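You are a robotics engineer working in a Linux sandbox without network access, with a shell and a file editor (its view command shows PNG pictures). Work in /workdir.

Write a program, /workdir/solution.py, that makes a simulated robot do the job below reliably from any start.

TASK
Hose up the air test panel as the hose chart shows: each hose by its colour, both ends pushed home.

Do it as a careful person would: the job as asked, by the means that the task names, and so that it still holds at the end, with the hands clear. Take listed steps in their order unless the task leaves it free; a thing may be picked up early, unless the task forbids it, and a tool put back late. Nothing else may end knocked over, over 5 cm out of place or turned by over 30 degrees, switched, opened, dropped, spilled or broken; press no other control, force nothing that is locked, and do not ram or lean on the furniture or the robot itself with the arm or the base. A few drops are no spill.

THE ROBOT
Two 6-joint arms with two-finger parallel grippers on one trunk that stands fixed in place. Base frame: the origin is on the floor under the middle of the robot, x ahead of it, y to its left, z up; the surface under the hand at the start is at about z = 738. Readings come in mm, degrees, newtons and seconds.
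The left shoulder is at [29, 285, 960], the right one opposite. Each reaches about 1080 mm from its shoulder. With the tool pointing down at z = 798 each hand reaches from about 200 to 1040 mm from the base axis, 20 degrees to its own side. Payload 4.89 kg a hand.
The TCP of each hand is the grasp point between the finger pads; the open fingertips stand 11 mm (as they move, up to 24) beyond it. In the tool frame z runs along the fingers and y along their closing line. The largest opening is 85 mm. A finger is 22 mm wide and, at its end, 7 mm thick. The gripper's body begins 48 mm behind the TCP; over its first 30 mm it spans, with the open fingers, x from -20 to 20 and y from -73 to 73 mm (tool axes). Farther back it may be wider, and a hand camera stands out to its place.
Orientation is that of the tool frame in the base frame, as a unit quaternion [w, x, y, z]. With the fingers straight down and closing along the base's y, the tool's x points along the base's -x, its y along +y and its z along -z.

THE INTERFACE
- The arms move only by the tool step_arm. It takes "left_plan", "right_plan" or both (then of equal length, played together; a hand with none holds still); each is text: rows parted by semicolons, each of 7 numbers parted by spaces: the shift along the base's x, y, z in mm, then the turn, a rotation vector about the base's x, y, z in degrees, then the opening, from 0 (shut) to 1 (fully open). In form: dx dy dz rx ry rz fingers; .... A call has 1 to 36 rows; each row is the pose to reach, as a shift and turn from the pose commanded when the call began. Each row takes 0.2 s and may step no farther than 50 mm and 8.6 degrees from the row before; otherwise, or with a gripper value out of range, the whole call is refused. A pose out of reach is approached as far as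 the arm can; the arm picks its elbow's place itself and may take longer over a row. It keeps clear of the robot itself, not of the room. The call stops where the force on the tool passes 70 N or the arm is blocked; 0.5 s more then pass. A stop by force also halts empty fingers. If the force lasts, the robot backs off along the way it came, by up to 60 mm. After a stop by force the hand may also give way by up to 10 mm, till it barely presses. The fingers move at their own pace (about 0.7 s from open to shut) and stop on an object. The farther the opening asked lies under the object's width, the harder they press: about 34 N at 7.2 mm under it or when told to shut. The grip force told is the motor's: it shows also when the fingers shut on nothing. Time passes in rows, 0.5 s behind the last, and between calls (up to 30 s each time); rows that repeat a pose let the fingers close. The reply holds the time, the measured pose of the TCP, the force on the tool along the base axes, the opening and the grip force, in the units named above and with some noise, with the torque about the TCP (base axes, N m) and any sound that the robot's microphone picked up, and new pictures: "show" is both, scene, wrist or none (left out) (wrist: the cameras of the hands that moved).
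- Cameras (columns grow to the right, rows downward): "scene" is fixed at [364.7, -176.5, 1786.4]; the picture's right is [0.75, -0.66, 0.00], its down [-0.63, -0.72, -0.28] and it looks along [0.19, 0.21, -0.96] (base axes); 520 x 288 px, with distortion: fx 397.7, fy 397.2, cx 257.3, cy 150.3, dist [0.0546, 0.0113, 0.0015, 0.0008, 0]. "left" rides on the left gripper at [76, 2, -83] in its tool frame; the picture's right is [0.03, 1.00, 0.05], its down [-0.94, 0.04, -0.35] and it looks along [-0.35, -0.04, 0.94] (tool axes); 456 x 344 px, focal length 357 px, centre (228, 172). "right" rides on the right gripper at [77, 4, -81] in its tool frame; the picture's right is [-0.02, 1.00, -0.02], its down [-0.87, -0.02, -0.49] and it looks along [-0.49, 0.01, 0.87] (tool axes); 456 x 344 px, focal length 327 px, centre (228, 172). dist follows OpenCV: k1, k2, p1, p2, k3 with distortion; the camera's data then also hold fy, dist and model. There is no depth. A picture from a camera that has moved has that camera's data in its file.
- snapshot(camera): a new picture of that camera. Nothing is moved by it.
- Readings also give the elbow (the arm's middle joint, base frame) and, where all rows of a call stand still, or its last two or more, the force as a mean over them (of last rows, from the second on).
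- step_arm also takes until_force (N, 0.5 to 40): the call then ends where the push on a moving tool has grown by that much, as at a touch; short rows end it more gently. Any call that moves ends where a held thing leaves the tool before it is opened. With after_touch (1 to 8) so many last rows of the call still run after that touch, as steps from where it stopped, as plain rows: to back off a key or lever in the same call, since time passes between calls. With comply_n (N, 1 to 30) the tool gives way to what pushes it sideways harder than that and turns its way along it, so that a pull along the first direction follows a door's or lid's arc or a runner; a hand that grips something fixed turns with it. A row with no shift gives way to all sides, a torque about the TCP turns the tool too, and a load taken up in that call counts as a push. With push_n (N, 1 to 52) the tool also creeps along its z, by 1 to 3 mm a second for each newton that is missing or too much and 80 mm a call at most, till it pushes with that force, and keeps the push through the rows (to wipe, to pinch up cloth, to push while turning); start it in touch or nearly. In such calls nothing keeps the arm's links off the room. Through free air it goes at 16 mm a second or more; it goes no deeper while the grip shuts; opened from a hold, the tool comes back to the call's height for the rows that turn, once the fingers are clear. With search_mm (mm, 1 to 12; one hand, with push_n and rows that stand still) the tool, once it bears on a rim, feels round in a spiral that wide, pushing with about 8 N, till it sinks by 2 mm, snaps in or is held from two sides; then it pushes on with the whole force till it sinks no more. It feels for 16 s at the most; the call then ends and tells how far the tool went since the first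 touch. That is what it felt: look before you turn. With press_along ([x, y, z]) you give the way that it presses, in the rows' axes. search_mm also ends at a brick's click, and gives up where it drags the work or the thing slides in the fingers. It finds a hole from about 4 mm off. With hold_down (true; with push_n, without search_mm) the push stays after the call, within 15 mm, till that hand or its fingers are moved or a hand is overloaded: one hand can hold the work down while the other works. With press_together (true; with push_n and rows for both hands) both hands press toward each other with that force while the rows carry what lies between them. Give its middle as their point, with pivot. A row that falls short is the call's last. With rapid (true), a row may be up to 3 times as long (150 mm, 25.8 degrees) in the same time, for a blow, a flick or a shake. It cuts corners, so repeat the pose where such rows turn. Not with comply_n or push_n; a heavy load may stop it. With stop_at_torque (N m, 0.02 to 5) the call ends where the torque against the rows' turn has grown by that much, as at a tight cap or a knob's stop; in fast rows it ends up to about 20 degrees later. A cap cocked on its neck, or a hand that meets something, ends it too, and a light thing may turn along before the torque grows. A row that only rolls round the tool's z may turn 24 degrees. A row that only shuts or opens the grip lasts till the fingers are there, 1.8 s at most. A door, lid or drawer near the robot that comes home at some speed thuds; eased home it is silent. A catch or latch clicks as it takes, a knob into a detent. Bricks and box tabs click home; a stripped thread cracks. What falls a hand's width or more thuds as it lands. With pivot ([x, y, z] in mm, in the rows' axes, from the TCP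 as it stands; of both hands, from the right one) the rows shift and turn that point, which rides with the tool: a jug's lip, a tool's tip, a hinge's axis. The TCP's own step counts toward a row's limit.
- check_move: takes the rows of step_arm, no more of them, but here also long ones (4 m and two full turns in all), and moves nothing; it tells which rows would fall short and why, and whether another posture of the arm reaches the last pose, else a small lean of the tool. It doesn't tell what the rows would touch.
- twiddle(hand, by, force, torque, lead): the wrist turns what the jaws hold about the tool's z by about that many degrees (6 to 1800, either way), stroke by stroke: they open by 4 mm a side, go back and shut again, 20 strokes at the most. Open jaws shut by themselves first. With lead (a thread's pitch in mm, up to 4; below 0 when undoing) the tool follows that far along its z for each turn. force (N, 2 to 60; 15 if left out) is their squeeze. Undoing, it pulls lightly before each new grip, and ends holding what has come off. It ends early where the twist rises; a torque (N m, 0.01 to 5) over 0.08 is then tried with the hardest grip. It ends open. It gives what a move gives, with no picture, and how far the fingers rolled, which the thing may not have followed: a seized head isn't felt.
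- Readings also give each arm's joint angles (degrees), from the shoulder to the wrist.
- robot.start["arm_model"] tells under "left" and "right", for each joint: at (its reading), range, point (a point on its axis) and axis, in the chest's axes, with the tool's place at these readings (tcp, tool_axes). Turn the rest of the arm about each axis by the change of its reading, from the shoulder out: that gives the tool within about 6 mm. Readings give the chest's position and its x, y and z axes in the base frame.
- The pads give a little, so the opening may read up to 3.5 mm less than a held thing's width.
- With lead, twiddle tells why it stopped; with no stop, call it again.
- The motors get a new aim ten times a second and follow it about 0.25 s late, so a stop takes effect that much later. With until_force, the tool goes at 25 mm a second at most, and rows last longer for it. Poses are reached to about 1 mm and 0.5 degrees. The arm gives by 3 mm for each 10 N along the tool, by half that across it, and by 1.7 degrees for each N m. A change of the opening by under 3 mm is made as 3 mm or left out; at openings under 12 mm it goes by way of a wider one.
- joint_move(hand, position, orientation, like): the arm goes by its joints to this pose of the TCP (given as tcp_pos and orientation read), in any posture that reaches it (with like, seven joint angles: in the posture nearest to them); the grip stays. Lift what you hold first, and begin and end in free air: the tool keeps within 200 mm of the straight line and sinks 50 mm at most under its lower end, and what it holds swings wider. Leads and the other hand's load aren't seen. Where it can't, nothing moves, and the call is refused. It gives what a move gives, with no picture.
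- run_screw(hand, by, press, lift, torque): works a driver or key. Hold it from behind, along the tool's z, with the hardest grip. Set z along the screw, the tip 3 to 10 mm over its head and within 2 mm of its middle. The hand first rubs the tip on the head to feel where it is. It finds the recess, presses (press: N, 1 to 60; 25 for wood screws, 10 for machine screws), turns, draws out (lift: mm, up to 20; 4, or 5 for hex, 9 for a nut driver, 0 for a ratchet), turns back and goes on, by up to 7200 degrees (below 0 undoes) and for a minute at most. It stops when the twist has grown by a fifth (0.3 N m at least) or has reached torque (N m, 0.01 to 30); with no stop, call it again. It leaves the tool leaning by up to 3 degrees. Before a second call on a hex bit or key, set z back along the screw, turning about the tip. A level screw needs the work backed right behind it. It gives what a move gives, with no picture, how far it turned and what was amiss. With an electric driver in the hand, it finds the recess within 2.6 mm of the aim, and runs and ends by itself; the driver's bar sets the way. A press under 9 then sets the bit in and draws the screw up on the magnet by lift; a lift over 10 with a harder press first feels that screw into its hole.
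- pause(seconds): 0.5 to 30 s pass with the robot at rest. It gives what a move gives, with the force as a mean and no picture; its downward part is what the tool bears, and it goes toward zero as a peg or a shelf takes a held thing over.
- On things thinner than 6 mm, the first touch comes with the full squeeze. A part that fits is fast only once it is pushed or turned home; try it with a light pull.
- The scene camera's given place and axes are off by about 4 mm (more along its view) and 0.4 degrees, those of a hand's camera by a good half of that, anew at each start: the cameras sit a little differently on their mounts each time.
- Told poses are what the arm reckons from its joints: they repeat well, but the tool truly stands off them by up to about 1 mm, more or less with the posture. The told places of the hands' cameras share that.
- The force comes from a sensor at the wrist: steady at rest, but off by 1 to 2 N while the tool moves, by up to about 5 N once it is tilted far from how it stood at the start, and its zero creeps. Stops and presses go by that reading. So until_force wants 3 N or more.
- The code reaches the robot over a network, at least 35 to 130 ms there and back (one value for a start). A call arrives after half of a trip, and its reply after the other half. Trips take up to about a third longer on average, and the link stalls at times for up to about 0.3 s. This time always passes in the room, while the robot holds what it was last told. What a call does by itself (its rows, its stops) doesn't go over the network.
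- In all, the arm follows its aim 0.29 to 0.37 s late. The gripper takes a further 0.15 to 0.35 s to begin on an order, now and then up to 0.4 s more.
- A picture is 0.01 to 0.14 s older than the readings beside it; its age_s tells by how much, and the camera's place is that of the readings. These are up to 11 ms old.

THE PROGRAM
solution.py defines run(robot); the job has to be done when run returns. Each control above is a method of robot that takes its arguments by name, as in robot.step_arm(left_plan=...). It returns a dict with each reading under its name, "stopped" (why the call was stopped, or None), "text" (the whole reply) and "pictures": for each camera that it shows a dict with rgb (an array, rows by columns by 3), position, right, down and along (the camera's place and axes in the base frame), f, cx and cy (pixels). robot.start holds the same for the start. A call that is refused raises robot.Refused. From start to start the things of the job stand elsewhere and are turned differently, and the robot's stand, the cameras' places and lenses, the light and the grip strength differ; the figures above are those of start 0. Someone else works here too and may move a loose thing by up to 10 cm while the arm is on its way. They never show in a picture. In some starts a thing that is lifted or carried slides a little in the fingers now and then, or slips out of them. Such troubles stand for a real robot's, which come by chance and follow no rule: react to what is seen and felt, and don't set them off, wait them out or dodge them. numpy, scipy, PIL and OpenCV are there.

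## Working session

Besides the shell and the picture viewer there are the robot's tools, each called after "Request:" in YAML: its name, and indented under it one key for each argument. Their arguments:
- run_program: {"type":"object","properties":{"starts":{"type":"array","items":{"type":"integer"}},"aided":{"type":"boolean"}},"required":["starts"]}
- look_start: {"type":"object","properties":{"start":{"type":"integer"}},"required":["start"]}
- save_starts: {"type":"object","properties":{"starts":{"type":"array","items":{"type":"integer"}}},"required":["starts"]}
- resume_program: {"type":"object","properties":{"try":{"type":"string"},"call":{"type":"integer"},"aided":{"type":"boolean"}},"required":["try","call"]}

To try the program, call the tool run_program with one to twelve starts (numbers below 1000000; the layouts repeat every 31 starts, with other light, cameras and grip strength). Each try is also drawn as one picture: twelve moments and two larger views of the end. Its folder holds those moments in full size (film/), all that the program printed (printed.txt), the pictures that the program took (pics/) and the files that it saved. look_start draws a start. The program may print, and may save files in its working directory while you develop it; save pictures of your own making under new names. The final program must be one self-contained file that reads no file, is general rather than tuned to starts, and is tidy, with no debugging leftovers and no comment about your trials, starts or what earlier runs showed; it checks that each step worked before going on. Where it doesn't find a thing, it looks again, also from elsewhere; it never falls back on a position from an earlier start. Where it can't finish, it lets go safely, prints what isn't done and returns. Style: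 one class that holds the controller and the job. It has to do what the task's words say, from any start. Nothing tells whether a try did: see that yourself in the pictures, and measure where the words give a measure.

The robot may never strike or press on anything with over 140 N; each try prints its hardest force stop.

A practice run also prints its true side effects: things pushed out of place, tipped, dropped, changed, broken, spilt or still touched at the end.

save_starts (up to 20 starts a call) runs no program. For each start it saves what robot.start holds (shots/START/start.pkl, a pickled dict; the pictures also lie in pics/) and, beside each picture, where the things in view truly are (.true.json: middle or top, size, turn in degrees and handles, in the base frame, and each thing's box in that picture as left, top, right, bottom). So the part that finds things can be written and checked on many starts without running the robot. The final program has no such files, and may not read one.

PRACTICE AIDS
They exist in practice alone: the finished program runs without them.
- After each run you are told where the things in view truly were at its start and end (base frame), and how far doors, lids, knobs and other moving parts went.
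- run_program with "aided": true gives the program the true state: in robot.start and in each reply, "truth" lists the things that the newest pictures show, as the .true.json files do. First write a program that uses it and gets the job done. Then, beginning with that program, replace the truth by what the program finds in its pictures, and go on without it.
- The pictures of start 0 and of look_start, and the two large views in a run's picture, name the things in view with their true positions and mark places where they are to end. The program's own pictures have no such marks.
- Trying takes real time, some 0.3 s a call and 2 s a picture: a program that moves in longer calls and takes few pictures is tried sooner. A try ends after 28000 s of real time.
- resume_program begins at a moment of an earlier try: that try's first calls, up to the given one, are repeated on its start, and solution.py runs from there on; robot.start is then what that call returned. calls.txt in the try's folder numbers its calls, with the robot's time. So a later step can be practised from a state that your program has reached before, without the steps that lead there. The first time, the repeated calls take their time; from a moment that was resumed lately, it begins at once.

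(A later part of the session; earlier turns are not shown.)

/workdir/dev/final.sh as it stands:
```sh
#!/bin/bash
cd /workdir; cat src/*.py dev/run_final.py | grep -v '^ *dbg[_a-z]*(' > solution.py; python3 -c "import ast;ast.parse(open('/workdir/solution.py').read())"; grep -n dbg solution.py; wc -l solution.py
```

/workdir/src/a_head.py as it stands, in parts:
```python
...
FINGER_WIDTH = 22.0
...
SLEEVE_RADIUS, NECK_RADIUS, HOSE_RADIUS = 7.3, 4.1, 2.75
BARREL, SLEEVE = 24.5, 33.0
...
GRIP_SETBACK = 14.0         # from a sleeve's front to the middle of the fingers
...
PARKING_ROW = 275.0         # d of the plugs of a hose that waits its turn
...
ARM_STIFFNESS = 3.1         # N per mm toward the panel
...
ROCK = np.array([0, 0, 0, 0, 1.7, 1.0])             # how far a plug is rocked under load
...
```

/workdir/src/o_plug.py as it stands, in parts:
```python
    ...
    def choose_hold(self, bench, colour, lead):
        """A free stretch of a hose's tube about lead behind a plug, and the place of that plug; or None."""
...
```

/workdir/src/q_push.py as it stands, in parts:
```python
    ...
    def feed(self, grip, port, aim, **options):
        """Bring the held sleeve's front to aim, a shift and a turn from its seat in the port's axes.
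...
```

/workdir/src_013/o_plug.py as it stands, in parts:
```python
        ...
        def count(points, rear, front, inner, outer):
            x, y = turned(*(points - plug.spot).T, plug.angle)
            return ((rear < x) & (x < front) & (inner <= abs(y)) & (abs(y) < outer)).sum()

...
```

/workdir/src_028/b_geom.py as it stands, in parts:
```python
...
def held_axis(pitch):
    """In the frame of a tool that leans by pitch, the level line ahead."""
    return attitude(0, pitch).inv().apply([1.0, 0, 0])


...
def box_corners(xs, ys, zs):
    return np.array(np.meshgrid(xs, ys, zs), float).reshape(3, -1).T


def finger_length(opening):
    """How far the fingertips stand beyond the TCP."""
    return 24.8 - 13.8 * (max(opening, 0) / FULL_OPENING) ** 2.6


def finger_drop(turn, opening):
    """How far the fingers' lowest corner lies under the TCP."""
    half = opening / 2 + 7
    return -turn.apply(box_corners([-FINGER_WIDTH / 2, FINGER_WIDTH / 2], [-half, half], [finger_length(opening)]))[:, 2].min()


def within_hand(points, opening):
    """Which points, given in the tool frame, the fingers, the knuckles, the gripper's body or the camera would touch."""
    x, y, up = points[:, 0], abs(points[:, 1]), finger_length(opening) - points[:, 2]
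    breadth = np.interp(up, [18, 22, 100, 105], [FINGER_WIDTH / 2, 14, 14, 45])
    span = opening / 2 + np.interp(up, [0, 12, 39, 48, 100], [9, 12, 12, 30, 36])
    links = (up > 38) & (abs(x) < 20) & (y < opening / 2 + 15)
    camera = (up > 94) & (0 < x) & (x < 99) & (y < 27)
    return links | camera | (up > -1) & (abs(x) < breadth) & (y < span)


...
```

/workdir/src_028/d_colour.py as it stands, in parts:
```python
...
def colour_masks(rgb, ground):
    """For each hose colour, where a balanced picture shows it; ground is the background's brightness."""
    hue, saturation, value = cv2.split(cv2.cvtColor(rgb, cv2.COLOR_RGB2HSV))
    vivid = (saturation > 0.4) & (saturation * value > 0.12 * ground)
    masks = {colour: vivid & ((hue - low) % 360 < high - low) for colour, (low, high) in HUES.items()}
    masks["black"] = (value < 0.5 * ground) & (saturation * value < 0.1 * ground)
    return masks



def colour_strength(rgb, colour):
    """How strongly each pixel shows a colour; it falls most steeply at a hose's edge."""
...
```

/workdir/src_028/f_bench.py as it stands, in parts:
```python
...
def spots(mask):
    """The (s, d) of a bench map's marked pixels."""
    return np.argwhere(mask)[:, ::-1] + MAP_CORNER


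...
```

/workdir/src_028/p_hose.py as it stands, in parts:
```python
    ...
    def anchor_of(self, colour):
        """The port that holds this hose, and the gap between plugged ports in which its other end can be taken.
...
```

```bash
cd /workdir && sed -n 720,1175p solution.py
```

```text
                shares.append(colour_masks(sample(rgb, pixels), np.median(rgb[view.free > 0]))[self.chart[port]].mean())
        return max(shares, default=1) < 0.3

    def view_plug(self, hand, front, yaw):
        """Two close views of a plug, from behind its left and its right."""
        views = []
        for swing in (-32, 32):
            views += self.look({hand: self.viewpoint(hand, front + 25 * direction(yaw + swing), 225, 32, yaw + swing)})
        return views

    # ------------------------------------------------------------------------ taking hold

    def hand_fits(self, place, turn, opening):
        """Whether the hand, coming down to this pose, clears the panel, the plugs in it and the parts beside it.

        The tubes of those plugs may be bent down a little.
        """
        along, out = np.arange(-45, self.panel.spacing[-1] + 45, 4), np.arange(0, MAP_SIZE[1], 4)
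        edges = [box_corners(along, [d + 2], np.arange(h, 0, -8)) for d, h in PANEL_PROFILE]
        edges += [box_corners([s - 2], out, [h]) for s, h in PARTS_PROFILE]
        for s in self.panel.spacing[list(self.filled)]:
            for d in range(0, 58, 3):
                radius, top = (np.interp(d, [BARREL, SLEEVE, 58], [SLEEVE_RADIUS, NECK_RADIUS, end]) for end in (0, -24))
                edges.append(box_corners([s - radius, s + radius], [d], np.arange(PORT_HEIGHT + top, 0, -6)))
        return not within_hand(turn.inv().apply(self.at(*np.vstack(edges).T) - place), opening).any()

    def has_room(self, bench, colour, plug):
        """Whether the fingers find bare bench on both sides of a plug."""
        for other, mask in bench.masks.items():
            inner, outer = (12.5, 19) if other == colour else (0, 20 if other in self.loose_hoses() else 14)
            ahead, aside = turned(*(spots(mask) - plug.spot).T, plug.angle)
            if ((-28 < ahead) & (ahead < -1) & (inner <= abs(aside)) & (abs(aside) < outer)).sum() > 12:
                return False
        return True

    def grasp_pose(self, front, yaw, rise, pitch, skew):
        """The pose with the fingertips on the bench on both sides of a sleeve, leaning against it by pitch."""
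        turn = attitude(yaw + skew, pitch + rise)
        middle = front - (BARREL + 1 - FINGER_WIDTH / 2 / np.cos(np.radians(pitch))) * direction(yaw, rise)
        fingers, z = turn.apply(UP), self.at(0, 0, finger_drop(turn, PLUG_OPENING))[2]
        return middle + fingers * (z - middle[2]) / fingers[2], turn

    def plan_grasp(self, bench, colour, plug, goals):
        """The hand, its lean and its skew against a plug, to take that plug to these places; or None."""
        anchor, front = self.anchor_of(colour), self.at(*plug.spot, SLEEVE_RADIUS)
        if anchor and not anchor.gap[0] < (plug.spot - GRIP_SETBACK * heading(plug.angle))[0] < anchor.gap[1]:
            return None
        if abs(plug.angle) > 120 or not self.has_room(bench, colour, plug):
            return None
        for spare, skew, pitch in product((5, 2, 0), (0, 6, -6, 12, -12), PITCHES):
            place, turn = self.grasp_pose(front, self.panel.yaw + plug.angle, 0, pitch, skew)
            poses = [(place, turn), (place + max(h for _, _, h in goals) * UP, turn)]
            hand = self.best_hand(poses + [self.holding_pose(*goal, pitch) for goal in goals])
            if hand and self.hand_fits(place, turn, PLUG_OPENING + 2 * spare):
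                return hand, pitch, skew
        return None

    def holding_pose(self, s, d, h, pitch):
        """About the pose of a hand that holds a plug there, pointing at the panel."""
        return self.at(s, d + 20, h + 20), attitude(self.panel.yaw, pitch)

    def pick_plug(self, colour, seen, hand, pitch, skew):
        """Take hold of a plug that the survey showed; gives how it sits in the hand, or None."""
        front, yaw = self.at(*seen.spot, SLEEVE_RADIUS), self.panel.yaw + seen.angle
        self.make_room(hand)
        self.opening[hand] = PLUG_OPENING
        plug = fit_plug(self.view_plug(hand, front, yaw), colour, front, yaw)
        if plug is None:
            return None
        floor = self.touch_down(hand, *self.grasp_pose(plug.front, plug.yaw, plug.rise, pitch, skew))
        if floor is None:
            return None
        front, width = plug.front, self.set_fingers(hand, 0)
        if abs(width - 2 * SLEEVE_RADIUS * plug.size) > 2.5:
            return self.let_go(hand)
        resting = floor + width / 2 + BARREL * max(direction(0, plug.rise)[2], 0)
        if front[2] < resting + 2.5:
            front = np.r_[front[:2], resting]
        place, turn = pose_of(self.reply, hand)
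        grip = Grip(hand, colour, width, turn.inv().apply(front - place) * [1, 0, 1], seen.side, pitch,
                    size=width / 2 / SLEEVE_RADIUS)
        overhung = (front - self.at(0, 35, 0)) @ direction(self.panel.yaw)
        if overhung > 0:
            self.move(hand, place + 8 * UP - overhung * direction(self.panel.yaw), step=8)
        return grip

    def choose_hold(self, bench, colour, lead):
        """A free stretch of a hose's tube about lead behind a plug, and the place of that plug; or None."""
        mask, anchor = bench.masks[colour], self.anchor_of(colour)
        holds, heads = find_holds(mask, bench.clutter), [plug.spot for plug in self.free_plugs(bench, colour)]
        if anchor:
            holds, tail = (rows[(abs(rows[:, 0] - anchor.s) > 25) | (rows[:, 1] > 130)] for rows in (holds, spots(mask)))
            heads = heads or sorted(tail, key=lambda spot: spot[1] - abs(spot[0] - anchor.s))[:1]
        if not len(holds):
            return None
        options = []
        for head in heads or [spots(mask)[distance_to(~mask)[mask].argmax()]]:
            for hold in holds:
                ahead, aside = turned(*(head - hold[:2]), hold[2])
                options.append((abs(abs(ahead) - lead) + 2 * abs(aside), hold, head))
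        for _, (s, d, angle), head in sorted(options, key=lambda option: option[0]):
            if self.hand_fits(*self.tube_pose(s, d, angle), HOSE_OPENING):
                return np.array([s, d]), head
        return None

    def check_hold(self, hand, colour, spot):
        """Look down on that stretch of tube from close by; gives its (s, d) and heading, or None."""
        self.make_room(hand)
        seen = self.map_bench(self.look({hand: self.viewpoint(hand, self.at(*spot, 0), 250, 0, self.panel.yaw)}))
        holds = find_holds(seen.masks[colour], seen.clutter)
        gaps = np.linalg.norm(holds[:, :2] - spot, axis=1)
        if not len(gaps) or gaps.min() > 30:
            return None
        return holds[gaps.argmin(), :2], holds[gaps.argmin(), 2]

    def tube_pose(self, s, d, angle):
        return self.at(s, d, finger_length(HOSE_OPENING)), attitude(self.panel.yaw + angle, 0)

    def pick_tube(self, bench, colour):
        """Take hold of a hose by its tube, where its plugs cannot be taken; gives the grip, or None."""
        choice = self.choose_hold(bench, colour, 65 + (7 if self.anchor_of(colour) else 25) * (self.moves[colour] // 2 % 3))
        hand = choice and self.best_hand([(self.at(*choice[0], h), attitude(0, 0)) for h in (20, CARRY_HEIGHT)])
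        hold = hand and self.check_hold(hand, colour, choice[0])
        if not hold:
            return None
        (spot, angle), head = hold, choice[1]
        self.opening[hand] = HOSE_OPENING
        if not self.touch_down(hand, *self.tube_pose(*spot, angle)):
            return None
        width = self.set_fingers(hand, 0)
        if not 2 < width < 8:
            return self.let_go(hand)
        forward = (head - spot) @ heading(angle) > 0
        body_left = turned(*(spots(bench.masks[colour]).mean(axis=0) - spot), angle)[1] > 0
        return Grip(hand, colour, width, (finger_length(width) - SLEEVE_RADIUS) * UP, -1 if body_left == forward else 1,
                    yaw=0 if forward else np.copysign(180, angle), lead=min(np.linalg.norm(head - spot), 130))

    # ------------------------------------------------------------------------ carrying

    def holds_on(self, grip):
        return self.width(grip.hand) > max(1.5, grip.width - 2.5)

    def carry(self, grip, way, **options):
        """Lift what is held and bring it through these places, pointing at the panel; False if that fails."""
        hand, turn = grip.hand, attitude(self.panel.yaw + np.clip(grip.yaw, -120, 120), grip.pitch)
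        places = [self.at(*place) + self.panel.offset[hand] - turn.apply(grip.front) for place in way]
        if self.holds_on(grip):
            self.rise(hand, max(0, places[0][2] - self.aim[hand][0][2]), **options)
        for place, (_, _, h) in zip(places, way):
            if not self.reply["stopped"] and self.holds_on(grip):
                self.move(hand, place, turn, step=20, settle=3 if h == CARRY_HEIGHT else 0, **options)
        self.tugs += bool(self.reply["stopped"]) and self.holds_on(grip)
        return not self.reply["stopped"] and self.holds_on(grip)

    def put_aside(self, bench, grip):
        """Lay the held hose out on clear bench, so that its plugs can be taken."""
        anchor = self.anchor_of(grip.colour)
        if anchor and anchor.lane is None:
            there = self.carry(grip._replace(yaw=-35), [(anchor.gap[0] + 50, 55, 75)], until_force=7)
        elif anchor:
            there = self.carry(grip, [(anchor.lane, max(40, 25 + grip.lead), 13 if grip.lead else 75)], until_force=7)
        else:
            s, d = self.parking_place(bench, grip)
            landing = (s + (25 + grip.lead / 2) * grip.side, d + grip.lead / 2)
            there = self.carry(grip, [(*landing, CARRY_HEIGHT), (*landing, LANDING_HEIGHT), (s, d + grip.lead, 40)])
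        if there:
            place, turn = self.aim[grip.hand]
            self.move(grip.hand, np.r_[place[:2], self.at(0, 0, finger_drop(turn, 0) + 1.5)[2]], step=4, until_force=6)
        self.let_go(grip.hand, WIDE_OPENING if there else PLUG_OPENING + 3)

    def let_go(self, hand, opening=PLUG_OPENING + 3):
        self.set_fingers(hand, opening)
        self.withdraw(hand)

    # ------------------------------------------------------------------------ making way

    def ports_of(self, colour):
        return [port for port, wanted in enumerate(self.chart) if wanted == colour]

    def anchor_of(self, colour):
        """The port that holds this hose, and the gap between plugged ports in which its other end can be taken.

        The lane is the s at which that end can be laid down, unless it would spring back under another plug.
        None if the hose is loose.
        """
        for port, side in zip(self.ports_of(colour), (1, -1)):
            if port in self.filled:
                s = self.panel.spacing[port]
                edges = sorted(x for x in side * (self.panel.spacing[list(self.filled)] - s) if 0 <= x < 150) + [300]
                near, far = next((a, b) for a, b in zip(edges, edges[1:]) if b - a > 90)
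                return SimpleNamespace(port=port, s=s, gap=sorted([s + side * (near + 15), s + side * (far - 15)]),
                                       lane=None if near else s + side * min(far / 2 - 4, 65))
        return None

    def loose_hoses(self):
        return [colour for colour in COLOURS if not self.anchor_of(colour)]

    def free_plugs(self, bench, colour):
        return find_plugs(bench.masks[colour], 1 if self.anchor_of(colour) else 2)

    def lying_on(self, bench, colour):
        return [other for other in self.loose_hoses()
                if other != colour and lies_on(bench.masks[other], bench.masks[colour])]

    def in_the_way(self, bench, colour):
        """The loose hoses that lie on this one or in front of its ports."""
        left, right = self.panel.spacing[self.ports_of(colour)]
        left, right = left - 40, max(right + 30, left + 200)
        found = self.lying_on(bench, colour)
        for other in self.loose_hoses():
            s, d = spots(bench.masks[other]).T
            if other != colour and ((left < s) & (s < right) & (d < FITTED_DEPTH)).sum() > 60:
                found.append(other)
        return [other for other in dict.fromkeys(found) if self.moves[other] < 6]

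    def parking_place(self, bench, grip):
        """The clearest (s, d) in the hand's reach for the held end of a hose, near the hose's ports."""
        room = distance_to(bench.clutter & ~bench.masks[grip.colour])
        wanted = self.panel.spacing[self.ports_of(grip.colour)].mean()
        options = []
        for middle in range(10, int(self.panel.spacing[-1]) - 30, 10):
            for d in (PARKING_ROW - 20, PARKING_ROW, PARKING_ROW + 20):
                s, (column, row) = middle - 45 * grip.side, (np.array([middle, d]) - MAP_CORNER).astype(int)
                crowd = np.maximum(25 - room[row - 15:row + 170, column - 55:column + 55], 0).mean()
                spare = self.spare_reach(grip.hand, self.at(s, d, 30), attitude(self.panel.yaw, grip.pitch))
                options.append((600 * crowd + 1000 * max(0, 40 - spare) + abs(middle - wanted) + abs(d - PARKING_ROW), s, d))
        return min(options)[1:]

    def park(self, bench, wanted):
        """Lay out the uppermost of the wanted hoses, or one that lies on them."""
        heap = list(wanted)
        for colour in heap:
            heap += [other for other in self.lying_on(bench, colour) if other not in heap]
        colour = min(heap, key=lambda colour: 2.5 * bool(self.lying_on(bench, colour)) + self.moves[colour])
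        plugs = self.free_plugs(bench, colour) if colour in self.loose_hoses() and self.moves[colour] % 3 < 2 else []
        for plug in sorted(plugs, key=lambda plug: abs(plug.angle))[::-1 if self.moves[colour] % 3 else 1]:
            plan = self.plan_grasp(bench, colour, plug, [(plug.spot[0], PARKING_ROW, CARRY_HEIGHT)])
            if plan:
                grip = self.pick_plug(colour, plug, *plan)
                break
        else:
            grip = self.pick_tube(bench, colour)
        self.moves[colour] += 1
        if grip:
            self.put_aside(bench, grip)

    # ------------------------------------------------------------------------ plugging in

    def feed(self, grip, port, aim, **options):
        """Bring the held sleeve's front to aim, a shift and a turn from its seat in the port's axes.

        Gives the shift that was reached, and the force and the torque on the sleeve's front.
        """
        hand, axes = grip.hand, sleeve_axes(self.panel.yaw, 0)
        seat = self.at(self.panel.spacing[port], COLLAR_DEPTH, PORT_HEIGHT) + self.panel.offset[hand]
        turn = Rotation.from_rotvec(axes @ aim[3:], degrees=True) * attitude(self.panel.yaw, grip.pitch + NOSE_UP)
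        self.move(hand, seat + axes @ aim[:3] - turn.apply(grip.front), turn, **options)
        place, turn = pose_of(self.reply, hand)
        lever, force = turn.apply(grip.front), self.force(hand)
        torque = self.reply[hand + "_torque"] - np.cross(lever / 1000, force)
        return (place + lever - seat) @ axes, np.r_[force @ axes, torque @ axes]

    def press(self, grip, port, start, inside=False):
        """Push the held plug on from start in small steps, giving way to side forces and torques.

        Tells whether it is "home", "stuck" on the way, or "outside" against the port's rim,
        and how deep a light push brought it.
        """
        aim, rock, snaps, result = np.r_[start, 0.0, 0.0, 0.0], ROCK, self.heard["snap"], None
        shift, unloaded = self.feed(grip, port, aim, step=6, settle=3)
        push, depth = 0, shift[0]
        while result is None:
            aim[0], rock = aim[0] + (2.5 if push < 45 else 1.5), -rock
            before, (shift, load) = shift, self.feed(grip, port, aim + rock * (push > 25), step=1.5, settle=2)
            load -= unloaded
            push, snapped = -load[0], self.heard["snap"] > snaps
            depth = shift[0] if push < 28 else depth
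            inside = inside or shift[0] > 3 - STEM * grip.size
            if snapped and push > 22 and shift[0] - before[0] < 0.6:
                result = "home"
            elif not snapped and push > 16 and not inside:
                result = "outside"
            elif push > HARDEST_PUSH or shift[0] > 8 or aim[0] > 30 or self.reply["stopped"]:
                result = "home" if snapped else "stuck"
            elif shift[0] > 1 - STEM * grip.size:
                aim += np.clip(GIVE * (load - np.clip(load, -UNSURE, UNSURE)), -1, 1)
        if result == "home":
            shift = self.rock_home(grip, port, aim, FIRM_PUSH - push)
        self.feed(grip, port, np.r_[shift - [0.5, 0, 0], aim[3:] + [0, NOSE_UP, 0]], step=3)
        return result, depth

    def rock_home(self, grip, port, aim, harder):
        """Push that much harder and rock the plug, as friction may hold it just short of its seat; gives its shift."""
        for rock in (ROCK, -ROCK, 0):
            shift, load = self.feed(grip, port, aim + rock + np.r_[harder / ARM_STIFFNESS, np.zeros(5)], step=1.5, settle=2)
        return shift

    def sleeve_grip(self, grip, pitch, back):
        """The grip on a plug in its port, with the fingers' edge that far behind the sleeve's front."""
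        edge = np.array([-FINGER_WIDTH / 2, 0, finger_length(0) - 7])
        return grip._replace(pitch=pitch, front=edge + back * held_axis(pitch + NOSE_UP))

    def regrip(self, grip, port, depth, back):
        """Take a plug anew that is stuck at this depth in its port."""
        pitch = next((pitch for pitch in PITCHES if self.spare_reach(
            grip.hand, *self.holding_pose(self.panel.spacing[port], 0, PORT_HEIGHT, pitch)) > 15), grip.pitch)
        grip = self.sleeve_grip(grip, pitch, back)
        self.set_fingers(grip.hand, PLUG_OPENING - 2)
        self.feed(grip, port, np.r_[depth, np.zeros(5)], step=6)
        return grip._replace(width=self.set_fingers(grip.hand, 0))

    def push_home(self, grip, port):
        """Push the held plug into the port; gives None once it is home, else the grip with the plug drawn out again.

        A plug that does not go in may have tipped between the fingers, so it is offered again as if it had.
        """
        jams = 0
        for tilt, aside in ((0, 0), (6, 0), (-5, 0), (12, 0), (0, 2.2), (0, -2.2), (-11, 0), (18, 0)):
            tipped = grip._replace(pitch=grip.pitch - tilt,
                                   front=grip.front + GRIP_SETBACK * (held_axis(grip.pitch - tilt) - held_axis(grip.pitch)))
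            start = np.array([-STEM * grip.size - 5, aside, 0])
            result, depth = self.press(tipped, port, start)
            if result == "stuck":
                # Fingers on the sleeve's taper do not slip, and leave the plug free to line itself up.
                behind = self.regrip(grip, port, depth, grip.size * (BARREL + SLEEVE) / 2)
                if behind.width > HOSE_RADIUS:
                    result, _ = self.press(behind, port, [depth - 3, 0, 0], inside=True)
                if result != "home":
                    grip = tipped = self.regrip(grip, port, depth, 4)
                    jams += 1
            if result == "home":
                return None
            self.feed(tipped, port, np.r_[start, 0, 0, 0], step=3)
            if jams == 2 or self.width(grip.hand) < 1.5 * SLEEVE_RADIUS:
                break
        return grip

    def plug_in(self, bench, grip, port):
        """Bring the held plug to its port and push it home.

        A hanging mate is set down and then drawn to the left, so that it comes to rest as far to the
        right of the plugged ports as its hose allows.
        """
        s = self.panel.spacing[port]
        way = [(s, 30, 75), (s, 25, PORT_HEIGHT)]
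        if not self.anchor_of(grip.colour):
            run_in = RUN_IN[grip.side]
            way = [(s + run_in, 35, CARRY_HEIGHT), (s + run_in, 35, LANDING_HEIGHT), (s + 0.6 * run_in, 30, 100)] + way
        held = grip
        if self.carry(grip, way):
            held = self.push_home(grip, port)
        if held:
            self.put_aside(bench, held)
        else:
            self.filled[port] = grip
            self.let_go(grip.hand)

    def take_fitted(self, port):
        """Take hold of the plug in a port; gives the grip, or None."""
        grip = self.sleeve_grip(self.filled[port], self.filled[port].pitch, 4)
        self.make_room(grip.hand)
        self.opening[grip.hand] = PLUG_OPENING
        self.feed(grip, port, np.r_[80 * UP, 0, 0, 0])
        self.feed(grip, port, np.zeros(6), step=5, until_force=10)
        if self.reply["stopped"] or self.set_fingers(grip.hand, 0) < 1.5 * SLEEVE_RADIUS:
            return self.let_go(grip.hand)
        return grip._replace(width=self.width(grip.hand))

    def press_again(self, port):
        """Make sure that the plug in a port still sits at its stop."""
        grip = self.take_fitted(port)
        if grip:
            shift = self.rock_home(grip, port, np.zeros(6), HARDEST_PUSH - 10)
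            self.feed(grip, port, np.r_[shift - [0.5, 0, 0], 0, NOSE_UP, 0], step=3)
            self.let_go(grip.hand)

    def unplug(self, bench, port):
        """Pull a plug out by its sleeve and lay its hose aside."""
        grip, s = self.take_fitted(port), self.panel.spacing[port]
        if not grip:
            return
        for back in range(4, 44, 4):
            shift, load = self.feed(grip, port, np.r_[-back, np.zeros(5)], step=2, settle=2)
            if not self.holds_on(grip):
                break
            if shift[0] < -STEM - 4 and load[0] < 8:
                del self.filled[port]
                self.heard["pop"] -= 1
                self.carry(grip, [(s, 30, PORT_HEIGHT), (s, 130, 110)])
                self.put_aside(bench, grip)
                return
        self.tugs += 1
        self.let_go(grip.hand)

    # ------------------------------------------------------------------------ the whole job

    def advance(self, bench, colour):
        """Do the next thing toward fitting this hose."""
        anchor, side = self.anchor_of(colour), self.first_end[colour]
        port = next(port for port in self.ports_of(colour)[::side] if port not in self.filled)
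        blocking, s = self.in_the_way(bench, colour), self.panel.spacing[port]
        if blocking:
            return self.park(bench, blocking)
        goals = [(s, -18, PORT_HEIGHT), (s, 30, 75) if anchor else (s + RUN_IN[side], 35, CARRY_HEIGHT)]
        plans = [(plug, *plan) for plug in self.free_plugs(bench, colour) if anchor or plug.side == side
                 for plan in [self.plan_grasp(bench, colour, plug, goals)] if plan]
        self.tries[port] += bool(plans)
        if plans and self.tries[port] % 3:
            grip = self.pick_plug(colour, *plans[0])
            return grip and self.plug_in(bench, grip, port)
        self.hidden[colour] += bool(anchor)
        if not anchor or anchor.lane is not None and self.hidden[colour] % 4:
            return self.park(bench, [colour])
        # The free end keeps springing back under other plugs, so the hose is begun anew from its other end.
        self.first_end[colour], self.hidden[colour] = 1 if port < anchor.port else -1, 0
        return self.unplug(bench, anchor.port)

    def missing(self):
        """The colours of the hoses that lack a plug in a port, from left to right."""
        return [colour for colour in dict.fromkeys(self.chart) if not set(self.ports_of(colour)) <= set(self.filled)]

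    def hose_up(self):
        """Fit the hoses from left to right, until a look shows each port with its plug."""
        rounds = Counter()
        while True:
            bench = self.survey()
            colour = next((colour for colour in self.missing() if rounds[colour] < 30), None)
            if colour is None:
                break
            rounds[colour] += 1
            self.advance(bench, colour)
        if self.tugs or self.heard["pop"] > 0:
            for port in sorted(self.filled):
                self.press_again(port)
            self.survey()

    def work(self):
        """Do the job and leave the hands clear; gives what is not done, or None."""
        try:
            if not self.find_panel():
                return "the panel's ports were not found, so no hose is fitted"
            if not self.read_chart():
                return "the hose chart could not be read, so no hose is fitted"
            self.hose_up()
        except self.robot.Refused as refusal:
            for hand in HANDS:
                self.let_go(hand)
            return f"{len(PORT_PATTERN) - len(self.filled)} plugs are not in, as a move was refused ({refusal})"
        finally:
            self.play({hand: self.rest_pose(hand) for hand in HANDS})
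        return "these hoses are not home at both ends: " + ", ".join(self.missing()) if self.missing() else None


def run(robot):
    undone = HoseFitter(robot).work()
    print(f"Not done: {undone}." if undone else "All hoses are fitted as the chart shows.")
```

```bash
cd /workdir && cat > dev/lint.py <<'E'
import ast,re,sys
src=open('solution.py').read()
t=ast.parse(src)
names=[]
for n in ast.walk(t):
    if isinstance(n,(ast.FunctionDef,ast.ClassDef)): names.append(n.name)
for n in t.body:
    if isinstance(n,ast.Assign):
        for x in ast.walk(n.targets[0]):
            if isinstance(x,ast.Name): names.append(x.id)
    if isinstance(n,(ast.Import,ast.ImportFrom)):
        names+=[a.asname or a.name for a in n.names]
for n in names:
    if len(re.findall(r'\b'+n+r'\b',src))<2: print('unused',n)
for f in ast.walk(t):
    if isinstance(f,ast.FunctionDef):
        st={x.id for x in ast.walk(f) if isinstance(x,ast.Name) and isinstance(x.ctx,ast.Store)}|{a.arg for a in f.args.args}
        ld={x.id for x in ast.walk(f) if isinstance(x,ast.Name) and isinstance(x.ctx,ast.Load)}
        u=st-ld-{'_','self'}
        if u: print(f.name,'unused',u)
for a in set(re.findall(r'self\.(\w+)',src)):
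    if len(re.findall(r'\b'+a+r'\b',src))<2: print('attr',a)
for i,l in enumerate(src.split('\n'),1):
    if len(l)>120: print('long',i,len(l))
print([m.start() for m in re.finditer(r'\n\n\n\n',src)])
E
python3 dev/lint.py; cat dev/run_final.py; for f in src/*.py; do echo $f; head -2 $f | cat -A | cut -c1-60; tail -2 $f | cat -A | cut -c1-60; done; grep -n "dbg" src/*.py | wc -l
```

```text
unused __init__
rock_home unused {'load'}
long 111 127
long 115 121
long 742 121
long 811 121
long 840 124
long 945 125
long 1014 124
long 1039 124
[12206]


def run(robot):
    undone = HoseFitter(robot).work()
    print(f"Not done: {undone}." if undone else "All hoses are fitted as the chart shows.")
src/a_head.py
"""Hose up the air test panel as its chart shows.$
$
Grip = namedtuple("Grip", "hand colour width front side pitc
$
src/b_geom.py
$
# ----------------------------------------------------------
            Rotation.from_quat(np.roll(reply[hand + "_orient
$
src/c_panel.py
$
# ----------------------------------------------------------
    return fit$
$
src/d_colour.py
$
# ----------------------------------------------------------
    return {"red": red - green, "yellow": np.minimum(red, gr
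            "blue": blue - (red + green) / 2, "black": -40 *
src/e_chart.py
$
$
            return colours$
    return None$
src/f_bench.py
$
$
$
    return pieces_touching(lower, upper) > max(1, pieces_tou
src/g_plug.py
$
$
        return None$
    return SimpleNamespace(front=front + x[:3], yaw=yaw + x[
src/m_motion.py
$
# ----------------------------------------------------------
        self.panel, self.mount = fit, fit.mount$
        return True$
src/n_look.py
$
    def read_chart(self):$
            views += self.look({hand: self.viewpoint(hand, f
        return views$
src/o_plug.py
$
    # ------------------------------------------------------
        self.set_fingers(hand, opening)$
        self.withdraw(hand)$
src/p_hose.py
$
    # ------------------------------------------------------
        if grip:$
            self.put_aside(bench, grip)$
src/q_push.py
$
    # ------------------------------------------------------
        self.tugs += 1$
        self.let_go(grip.hand)$
src/r_job.py
$
    # ------------------------------------------------------
            self.play({hand: self.rest_pose(hand) for hand i
        return "these hoses are not home at both ends: " + "
32
```

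```bash
cd /workdir && cp -r src src_030 && cat dev/ed.py && cat > /tmp/e.py <<'E'
import sys; sys.path.insert(0,'dev')
import glob
def sub(a,b):
    hits=[f for f in glob.glob('src/*.py') if a in open(f).read()]
    assert len(hits)==1,(a,hits)
    s=open(hits[0]).read(); assert s.count(a)==1,a
    open(hits[0],'w').write(s.replace(a,b))
sub('''    half = opening / 2 + 7
    return -turn.apply(box_corners([-FINGER_WIDTH / 2, FINGER_WIDTH / 2], [-half, half], [finger_length(opening)]))[:, 2].min()
''','''    half = opening / 2 + 7
    tips = box_corners([-FINGER_WIDTH / 2, FINGER_WIDTH / 2], [-half, half], [finger_length(opening)])
    return -turn.apply(tips)[:, 2].min()
''')
sub('"""Which points, given in the tool frame, the fingers, the knuckles, the gripper\'s body or the camera would touch."""',
    '"""Which points of the tool frame the fingers, the knuckles, the gripper\'s body or the camera would touch."""')
sub('''                radius, top = (np.interp(d, [BARREL, SLEEVE, 58], [SLEEVE_RADIUS, NECK_RADIUS, end]) for end in (0, -24))
''','''                radius, top = (np.interp(d, [BARREL, SLEEVE, 58], [SLEEVE_RADIUS, NECK_RADIUS, end])
                               for end in (0, -24))
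''')
sub('''            holds, tail = (rows[(abs(rows[:, 0] - anchor.s) > 25) | (rows[:, 1] > 130)] for rows in (holds, spots(mask)))
''','''            holds, tail = (rows[(abs(rows[:, 0] - anchor.s) > 25) | (rows[:, 1] > 130)]
                           for rows in (holds, spots(mask)))
''')
sub('''        choice = self.choose_hold(bench, colour, 65 + (7 if self.anchor_of(colour) else 25) * (self.moves[colour] // 2 % 3))
''','''        farther = (7 if self.anchor_of(colour) else 25) * (self.moves[colour] // 2 % 3)
        choice = self.choose_hold(bench, colour, 65 + farther)
''')
sub('''                options.append((600 * crowd + 1000 * max(0, 40 - spare) + abs(middle - wanted) + abs(d - PARKING_ROW), s, d))
''','''                cost = 600 * crowd + 1000 * max(0, 40 - spare) + abs(middle - wanted) + abs(d - PARKING_ROW)
                options.append((cost, s, d))
''')
sub('''        for rock in (ROCK, -ROCK, 0):
            shift, load = self.feed(grip, port, aim + rock + np.r_[harder / ARM_STIFFNESS, np.zeros(5)], step=1.5, settle=2)
''','''        aim = aim + np.r_[harder / ARM_STIFFNESS, np.zeros(5)]
        for rock in (ROCK, -ROCK, 0):
            shift, _ = self.feed(grip, port, aim + rock, step=1.5, settle=2)
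''')
sub('''            tipped = grip._replace(pitch=grip.pitch - tilt,
                                   front=grip.front + GRIP_SETBACK * (held_axis(grip.pitch - tilt) - held_axis(grip.pitch)))
''','''            swing = GRIP_SETBACK * (held_axis(grip.pitch - tilt) - held_axis(grip.pitch))
            tipped = grip._replace(pitch=grip.pitch - tilt, front=grip.front + swing)
''')
sub('''    return masks



def colour_strength''','''    return masks


def colour_strength''')
s=open('src/g_plug.py').read(); open('src/g_plug.py','w').write(s+'\n')
E
python3 /tmp/e.py; grep -n "dbg" src/q_push.py; bash dev/final.sh; python3 dev/lint.py
```

```text
def sub(f,a,b):
    p='/workdir/src/'+f; t=open(p).read(); assert t.count(a)==1,(f,a,t.count(a)); open(p,'w').write(t.replace(a,b))
34:            dbg('    ', aim[:3], shift, load[:3], load[3:], snapped, self.width(grip.hand), aim[4:])
53:            dbg('    rock', shift, load[:3])
81:            dbg('  pressed', tilt, aside, result, depth)
87:                dbg('  again', behind.width, result)
111:            dbg_hand(self, grip)
113:        dbg('  plugged', port, not held, self.force(grip.hand))
119:            dbg_mate(self, grip.colour)
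129:            dbg('  BLOCKED fitted')
148:            dbg('    pull', shift, load[:3], self.width(grip.hand))
157:        dbg('  bad pull')
1181 solution.py
unused __init__
[]
```

```bash
cd /workdir && sed -i "s/dbg('    rock', shift, load\[:3\])/dbg('    rock', shift)/" src/q_push.py && bash dev/final.sh && md5sum solution.py; cat dev/seat.py; nproc
```

```text
1181 solution.py
161a3db492867a1559dc5db83bca2c91  solution.py
# true seating of plugs over the rounds of aided runs
import sys,glob,re,pickle,numpy as np
for f in sorted(glob.glob(f'/workdir/runs/{sys.argv[1]}_start*')):
    L=pickle.load(open(f+'/log.pkl','rb')); P=pickle.load(open(f+'/panel.pkl','rb')); y=np.radians(P['yaw']); H={k:[] for k in range(10)}
    for c,o in enumerate(L):
        for t in o.get('truth',[]):
            if t['name'].endswith('plug'):
                v=np.array(t['centre'])-P['ports'][0]; s=v@[np.sin(y),-np.cos(y),0]; d=-v@[np.cos(y),np.sin(y),0]-0.2*t['size'][2]
                k=abs(P['spacing']-s).argmin()
                if abs(P['spacing'][k]-s)<4 and abs(v[2])<3 and d<12: H[k].append(round(d,1))
    print(f[-8:],' '.join(f'{h[-1]:.1f}' if h else '-' for h in H.values()))
2
```

Request:
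run_program:
  starts: [311,313,314,316,317,318,319,320]

```text
start 311: the program ran to its end; ended at 985 s after 450 calls; force stops 0; side effects: none; picture: runs/031_start311/film.png
truly, at the start (base frame, mm): green air hose middle [662.0, 209.0, 740.0]; green hose plug middle [682.0, 309.0, 740.0], turned -29.0 degrees; green hose plug middle [729.0, 285.0, 740.0], turned -24.0 degrees; blue air hose middle [687.0, 147.0, 736.0]; blue hose plug middle [786.0, 125.0, 740.0], turned -121.0 degrees; blue hose plug middle [756.0, 70.0, 740.0], turned -121.0 degrees; black air hose middle [661.0, -11.0, 736.0]; black hose plug middle [757.0, 24.0, 740.0], turned -87.0 degrees; black hose plug middle [760.0, -36.0, 740.0], turned -87.0 degrees; yellow air hose middle [570.0, -40.0, 739.0]; yellow hose plug middle [671.0, -20.0, 741.0], turned -95.0 degrees; yellow hose plug middle [663.0, -83.0, 740.0], turned -97.0 degrees; red air hose middle [639.0, -315.0, 736.0]; red hose plug middle [668.0, -221.0, 740.0], turned -33.0 degrees; red hose plug middle [698.0, -236.0, 740.0], turned -21.0 degrees; black regulator bonnet middle [661.0, -483.0, 769.0], turned -117.0 degrees
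truly, at the end (base frame, mm): green air hose middle [732.0, -112.0, 770.0]; green hose plug middle [814.0, -18.0, 777.0], turned -84.0 degrees; green hose plug middle [830.0, -192.0, 777.0], turned -85.0 degrees; blue air hose middle [697.0, 229.0, 766.0]; blue hose plug middle [787.0, 296.0, 777.0], turned -84.0 degrees; blue hose plug middle [797.0, 177.0, 777.0], turned -85.0 degrees; black air hose middle [742.0, -214.0, 771.0]; black hose plug middle [823.0, -117.0, 777.0], turned -84.0 degrees; black hose plug middle [839.0, -296.0, 777.0], turned -85.0 degrees; yellow air hose middle [712.0, 144.0, 768.0]; yellow hose plug middle [791.0, 246.0, 777.0], turned -83.0 degrees; yellow hose plug middle [808.0, 58.0, 777.0], turned -86.0 degrees; red air hose middle [723.0, 19.0, 769.0]; red hose plug middle [802.0, 121.0, 777.0], turned -83.0 degrees; red hose plug middle [819.0, -67.0, 777.0], turned -85.0 degrees; red adjusting cap middle [626.0, -538.0, 742.0], turned -85.0 degrees
All hoses are fitted as the chart shows.

start 313: the program ran to its end; ended at 926 s after 424 calls; force stops 0; side effects: none; picture: runs/031_start313/film.png
truly, at the start (base frame, mm): green air hose middle [637.0, 275.0, 744.0]; green hose plug middle [735.0, 277.0, 747.0], turned -105.0 degrees; green hose plug middle [733.0, 250.0, 747.0], turned -90.0 degrees; blue air hose middle [625.0, 59.0, 744.0]; blue hose plug middle [674.0, 159.0, 747.0], turned -43.0 degrees; blue hose plug middle [734.0, 74.0, 747.0], turned -64.0 degrees; black air hose middle [686.0, -23.0, 744.0]; black hose plug middle [777.0, 25.0, 747.0], turned -79.0 degrees; black hose plug middle [789.0, -34.0, 747.0], turned -79.0 degrees; yellow air hose middle [685.0, -148.0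, 746.0]; yellow hose plug middle [764.0, -83.0, 747.0], turned -67.0 degrees; yellow hose plug middle [787.0, -138.0, 747.0], turned -67.0 degrees; red air hose middle [684.0, -207.0, 746.0]; red hose plug middle [786.0, -199.0, 748.0], turned -99.0 degrees; red hose plug middle [772.0, -263.0, 747.0], turned -106.0 degrees; black regulator bonnet middle [785.0, -395.0, 777.0], turned -50.0 degrees
truly, at the end (base frame, mm): green air hose middle [773.0, -104.0, 776.0]; green hose plug middle [845.0, -1.0, 784.0], turned -78.0 degrees; green hose plug middle [878.0, -172.0, 784.0], turned -80.0 degrees; blue air hose middle [703.0, 232.0, 773.0]; blue hose plug middle [785.0, 308.0, 784.0], turned -78.0 degrees; blue hose plug middle [808.0, 191.0, 784.0], turned -79.0 degrees; black air hose middle [794.0, -205.0, 777.0]; black hose plug middle [864.0, -99.0, 784.0], turned -78.0 degrees; black hose plug middle [899.0, -276.0, 784.0], turned -79.0 degrees; yellow air hose middle [726.0, 150.0, 776.0]; yellow hose plug middle [795.0, 259.0, 784.0], turned -78.0 degrees; yellow hose plug middle [831.0, 73.0, 784.0], turned -80.0 degrees; red air hose middle [751.0, 27.0, 774.0]; red hose plug middle [818.0, 136.0, 784.0], turned -77.0 degrees; red hose plug middle [855.0, -50.0, 784.0], turned -80.0 degrees
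All hoses are fitted as the chart shows.

start 314: the program ran to its end; ended at 911 s after 421 calls; force stops 0; side effects: none; picture: runs/031_start314/film.png
truly, at the start (base frame, mm): green air hose middle [502.0, 249.0, 734.0]; green hose plug middle [589.0, 309.0, 737.0], turned -74.0 degrees; green hose plug middle [603.0, 231.0, 737.0], turned -78.0 degrees; blue air hose middle [599.0, 118.0, 734.0]; blue hose plug middle [627.0, 219.0, 737.0], turned -32.0 degrees; blue hose plug middle [689.0, 168.0, 737.0], turned -41.0 degrees; black air hose middle [581.0, -32.0, 734.0]; black hose plug middle [671.0, 13.0, 737.0], turned -81.0 degrees; black hose plug middle [680.0, -46.0, 737.0], turned -81.0 degrees; yellow air hose middle [593.0, -158.0, 738.0]; yellow hose plug middle [671.0, -95.0, 737.0], turned -80.0 degrees; yellow hose plug middle [699.0, -178.0, 737.0], turned -85.0 degrees; red air hose middle [579.0, -216.0, 737.0]; red hose plug middle [684.0, -206.0, 738.0], turned -103.0 degrees; red hose plug middle [656.0, -289.0, 737.0], turned -115.0 degrees; black regulator bonnet middle [628.0, -388.0, 769.0], turned -63.0 degrees
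truly, at the end (base frame, mm): green air hose middle [644.0, -95.0, 769.0]; green hose plug middle [725.0, -1.0, 775.0], turned -84.0 degrees; green hose plug middle [739.0, -175.0, 775.0], turned -86.0 degrees; blue air hose middle [611.0, 246.0, 767.0]; blue hose plug middle [700.0, 313.0, 775.0], turned -85.0 degrees; blue hose plug middle [709.0, 193.0, 775.0], turned -86.0 degrees; black air hose middle [653.0, -197.0, 771.0]; black hose plug middle [733.0, -101.0, 775.0], turned -85.0 degrees; black hose plug middle [747.0, -280.0, 775.0], turned -86.0 degrees; yellow air hose middle [626.0, 161.0, 768.0]; yellow hose plug middle [704.0, 263.0, 775.0], turned -84.0 degrees; yellow hose plug middle [719.0, 74.0, 775.0], turned -86.0 degrees; red air hose middle [636.0, 37.0, 768.0]; red hose plug middle [714.0, 138.0, 775.0], turned -85.0 degrees; red hose plug middle [729.0, -51.0, 775.0], turned -86.0 degrees; red adjusting cap middle [590.0, -574.0, 740.0], turned -88.0 degrees
All hoses are fitted as the chart shows.

start 316: the program ran to its end; ended at 1282 s after 556 calls; force stops 0; side effects: none; picture: runs/031_start316/film.png
truly, at the start (base frame, mm): green air hose middle [553.0, 356.0, 755.0]; green hose plug middle [660.0, 366.0, 756.0], turned -103.0 degrees; green hose plug middle [628.0, 284.0, 756.0], turned -114.0 degrees; blue air hose middle [593.0, 271.0, 752.0]; blue hose plug middle [706.0, 254.0, 755.0], turned -120.0 degrees; blue hose plug middle [581.0, 153.0, 756.0], turned 157.0 degrees; black air hose middle [625.0, -15.0, 752.0]; black hose plug middle [645.0, 86.0, 755.0], turned -30.0 degrees; black hose plug middle [724.0, 32.0, 755.0], turned -57.0 degrees; yellow air hose middle [653.0,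 -67.0, 763.0]; yellow hose plug middle [748.0, -54.0, 756.0], turned -96.0 degrees; yellow hose plug middle [743.0, -73.0, 756.0], turned -75.0 degrees; red air hose middle [547.0, -92.0, 752.0]; red hose plug middle [641.0, -85.0, 755.0], turned -102.0 degrees; red hose plug middle [644.0, -102.0, 755.0], turned -82.0 degrees; black regulator bonnet middle [646.0, -319.0, 786.0], turned -62.0 degrees
truly, at the end (base frame, mm): green air hose middle [681.0, -23.0, 789.0]; green hose plug middle [766.0, 67.0, 793.0], turned -87.0 degrees; blue air hose middle [664.0, 309.0, 786.0]; blue hose plug middle [753.0, 382.0, 793.0], turned -87.0 degrees; blue hose plug middle [758.0, 262.0, 793.0], turned -88.0 degrees; black air hose middle [686.0, -126.0, 790.0]; yellow air hose middle [673.0, 233.0, 790.0]; yellow hose plug middle [755.0, 331.0, 793.0], turned -86.0 degrees; yellow hose plug middle [763.0, 143.0, 793.0], turned -89.0 degrees; red air hose middle [678.0, 109.0, 790.0]; red hose plug middle [760.0, 207.0, 793.0], turned -86.0 degrees; red hose plug middle [768.0, 18.0, 793.0], turned -88.0 degrees; red adjusting cap middle [607.0, -486.0, 758.0], turned -118.0 degrees; black regulator bonnet middle [646.0, -319.0, 786.0], turned -62.0 degrees; thrust bearing middle [691.0, -503.0, 753.0], turned -103.0 degrees; yellow range spring middle [742.0, -484.0, 767.0], turned -135.0 degrees
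All hoses are fitted as the chart shows.

start 317: the program ran to its end; ended at 1144 s after 523 calls; force stops 0; side effects: none; picture: runs/031_start317/film.png
truly, at the start (base frame, mm): green air hose middle [561.0, 216.0, 749.0]; green hose plug middle [612.0, 304.0, 752.0], turned -52.0 degrees; green hose plug middle [654.0, 252.0, 752.0], turned -44.0 degrees; blue air hose middle [496.0, 94.0, 749.0]; blue hose plug middle [591.0, 125.0, 752.0], turned -89.0 degrees; blue hose plug middle [591.0, 65.0, 752.0], turned -89.0 degrees; black air hose middle [613.0, -10.0, 749.0]; black hose plug middle [693.0, 50.0, 752.0], turned -71.0 degrees; black hose plug middle [713.0, -7.0, 752.0], turned -71.0 degrees; yellow air hose middle [611.0, -191.0, 749.0]; yellow hose plug middle [631.0, -90.0, 752.0], turned -28.0 degrees; yellow hose plug middle [695.0, -133.0, 752.0], turned -38.0 degrees; red air hose middle [585.0, -249.0, 752.0]; red hose plug middle [685.0, -197.0, 753.0], turned -82.0 degrees; red hose plug middle [668.0, -326.0, 752.0], turned -114.0 degrees
truly, at the end (base frame, mm): green air hose middle [668.0, -90.0, 783.0]; green hose plug middle [744.0, 6.0, 790.0], turned -83.0 degrees; green hose plug middle [765.0, -167.0, 790.0], turned -84.0 degrees; blue air hose middle [622.0, 249.0, 780.0]; blue hose plug middle [706.0, 319.0, 790.0], turned -82.0 degrees; blue hose plug middle [721.0, 200.0, 790.0], turned -84.0 degrees; black air hose middle [681.0, -192.0, 786.0]; black hose plug middle [756.0, -93.0, 790.0], turned -83.0 degrees; yellow air hose middle [640.0, 166.0, 781.0]; yellow hose plug middle [713.0, 269.0, 790.0], turned -82.0 degrees; yellow hose plug middle [735.0, 81.0, 790.0], turned -84.0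 degrees; red air hose middle [655.0, 42.0, 782.0]; red hose plug middle [728.0, 145.0, 790.0], turned -82.0 degrees; red hose plug middle [750.0, -43.0, 790.0], turned -84.0 degrees; red adjusting cap middle [621.0, -563.0, 756.0], turned -83.0 degrees; black regulator bonnet middle [724.0, -460.0, 785.0], turned -83.0 degrees
All hoses are fitted as the chart shows.

start 318: the program ran to its end; ended at 938 s after 445 calls; force stops 0; side effects: none; picture: runs/031_start318/film.png
truly, at the start (base frame, mm): green air hose middle [578.0, 380.0, 752.0]; green hose plug middle [662.0, 316.0, 755.0], turned -153.0 degrees; green hose plug middle [595.0, 281.0, 755.0], turned -138.0 degrees; blue air hose middle [569.0, 127.0, 752.0]; blue hose plug middle [650.0, 189.0, 755.0], turned -71.0 degrees; blue hose plug middle [670.0, 128.0, 755.0], turned -71.0 degrees; black air hose middle [535.0, -17.0, 752.0]; black hose plug middle [599.0, 48.0, 755.0], turned -50.0 degrees; black hose plug middle [639.0, 4.0, 755.0], turned -50.0 degrees; yellow air hose middle [546.0, -69.0, 756.0]; yellow hose plug middle [657.0, -82.0, 756.0], turned -101.0 degrees; yellow hose plug middle [589.0, -164.0, 755.0], turned -137.0 degrees; red air hose middle [586.0, -280.0, 752.0]; red hose plug middle [646.0, -198.0, 755.0], turned -56.0 degrees; red hose plug middle [684.0, -252.0, 755.0], turned -54.0 degrees; black regulator bonnet middle [605.0, -403.0, 785.0], turned -56.0 degrees
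truly, at the end (base frame, mm): green air hose middle [623.0, -97.0, 787.0]; green hose plug middle [710.0, -9.0, 793.0], turned -88.0 degrees; green hose plug middle [712.0, -184.0, 793.0], turned -90.0 degrees; blue air hose middle [612.0, 245.0, 783.0]; blue hose plug middle [705.0, 306.0, 793.0], turned -88.0 degrees; blue hose plug middle [707.0, 186.0, 793.0], turned -90.0 degrees; black air hose middle [626.0, -192.0, 790.0]; black hose plug middle [711.0, -110.0, 793.0], turned -87.0 degrees; black hose plug middle [714.0, -289.0, 793.0], turned -90.0 degrees; yellow air hose middle [621.0, 160.0, 785.0]; yellow hose plug middle [706.0, 255.0, 793.0], turned -87.0 degrees; yellow hose plug middle [709.0, 66.0, 793.0], turned -90.0 degrees; red air hose middle [623.0, 34.0, 786.0]; red hose plug middle [708.0, 130.0, 793.0], turned -87.0 degrees; red hose plug middle [711.0, -59.0, 793.0], turned -90.0 degrees; red adjusting cap middle [515.0, -559.0, 758.0], turned -129.0 degrees
All hoses are fitted as the chart shows.

start 319: the program ran to its end; ended at 1110 s after 483 calls; force stops 0; side effects: none; picture: runs/031_start319/film.png
truly, at the start (base frame, mm): green air hose middle [627.0, 265.0, 738.0]; green hose plug middle [735.0, 243.0, 741.0], turned -91.0 degrees; green hose plug middle [651.0, 167.0, 741.0], turned -146.0 degrees; blue air hose middle [691.0, 50.0, 738.0]; blue hose plug middle [718.0, 144.0, 741.0], turned -33.0 degrees; blue hose plug middle [750.0, 127.0, 741.0], turned -14.0 degrees; black air hose middle [728.0, 34.0, 747.0]; black hose plug middle [808.0, 109.0, 742.0], turned -59.0 degrees; black hose plug middle [828.0, -5.0, 742.0], turned -94.0 degrees; yellow air hose middle [693.0, -216.0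, 741.0]; yellow hose plug middle [716.0, -119.0, 741.0], turned -32.0 degrees; yellow hose plug middle [769.0, -147.0, 741.0], turned -31.0 degrees; red air hose middle [716.0, -190.0, 744.0]; red hose plug middle [796.0, -217.0, 742.0], turned -130.0 degrees; red hose plug middle [805.0, -239.0, 741.0], turned -105.0 degrees
truly, at the end (base frame, mm): green air hose middle [757.0, -112.0, 774.0]; green hose plug middle [839.0, -20.0, 779.0], turned -86.0 degrees; green hose plug middle [850.0, -195.0, 779.0], turned -86.0 degrees; blue air hose middle [729.0, 231.0, 769.0]; blue hose plug middle [819.0, 294.0, 779.0], turned -86.0 degrees; blue hose plug middle [827.0, 175.0, 779.0], turned -87.0 degrees; black air hose middle [766.0, -215.0, 789.0]; black hose plug middle [846.0, -120.0, 779.0], turned -86.0 degrees; black hose plug middle [857.0, -299.0, 778.0], turned -86.0 degrees; yellow air hose middle [742.0, 144.0, 773.0]; yellow hose plug middle [834.0, 55.0, 778.0], turned 92.0 degrees; yellow hose plug middle [822.0, 244.0, 779.0], turned 95.0 degrees; red air hose middle [751.0, 22.0, 771.0]; red hose plug middle [830.0, 119.0, 779.0], turned -85.0 degrees; red hose plug middle [842.0, -70.0, 779.0], turned -87.0 degrees; thrust bearing middle [700.0, -515.0, 738.0], turned -95.0 degrees
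All hoses are fitted as the chart shows.

start 320: the program ran to its end; ended at 1034 s after 478 calls; force stops 0; side effects: none; picture: runs/031_start320/film.png
truly, at the start (base frame, mm): green air hose middle [566.0, 182.0, 737.0]; green hose plug middle [624.0, 268.0, 740.0], turned -52.0 degrees; green hose plug middle [663.0, 218.0, 740.0], turned -52.0 degrees; blue air hose middle [523.0, 147.0, 739.0]; blue hose plug middle [625.0, 139.0, 741.0], turned -111.0 degrees; blue hose plug middle [603.0, 82.0, 740.0], turned -112.0 degrees; black air hose middle [566.0, 46.0, 737.0]; black hose plug middle [668.0, 30.0, 740.0], turned -116.0 degrees; black hose plug middle [642.0, -24.0, 740.0], turned -116.0 degrees; yellow air hose middle [557.0, -74.0, 737.0]; yellow hose plug middle [656.0, -62.0, 740.0], turned -101.0 degrees; yellow hose plug middle [652.0, -101.0, 740.0], turned -89.0 degrees; red air hose middle [481.0, -244.0, 737.0]; red hose plug middle [579.0, -245.0, 740.0], turned -106.0 degrees; red hose plug middle [577.0, -268.0, 740.0], turned -90.0 degrees; black regulator bonnet middle [608.0, -458.0, 773.0], turned -145.0 degrees
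truly, at the end (base frame, mm): green air hose middle [618.0, -119.0, 771.0]; green hose plug middle [710.0, -35.0, 778.0], turned -90.0 degrees; green hose plug middle [707.0, -209.0, 777.0], turned -92.0 degrees; blue air hose middle [620.0, 223.0, 767.0]; blue hose plug middle [717.0, 281.0, 778.0], turned -91.0 degrees; blue hose plug middle [714.0, 161.0, 777.0], turned -91.0 degrees; black air hose middle [617.0, -222.0, 772.0]; black hose plug middle [708.0, -134.0, 778.0], turned -91.0 degrees; yellow air hose middle [627.0, 137.0, 769.0]; yellow hose plug middle [716.0, 230.0, 778.0], turned -90.0 degrees; yellow hose plug middle [712.0, 41.0, 778.0], turned -92.0 degrees; red air hose middle [624.0, 13.0, 771.0]; red hose plug middle [713.0, 106.0, 778.0], turned -90.0 degrees; red hose plug middle [709.0, -84.0, 778.0], turned -92.0 degrees; red adjusting cap middle [545.0, -597.0, 743.0], turned -137.0 degrees; black regulator bonnet middle [608.0, -458.0, 773.0], turned -145.0 degrees
All hoses are fitted as the chart shows.
```

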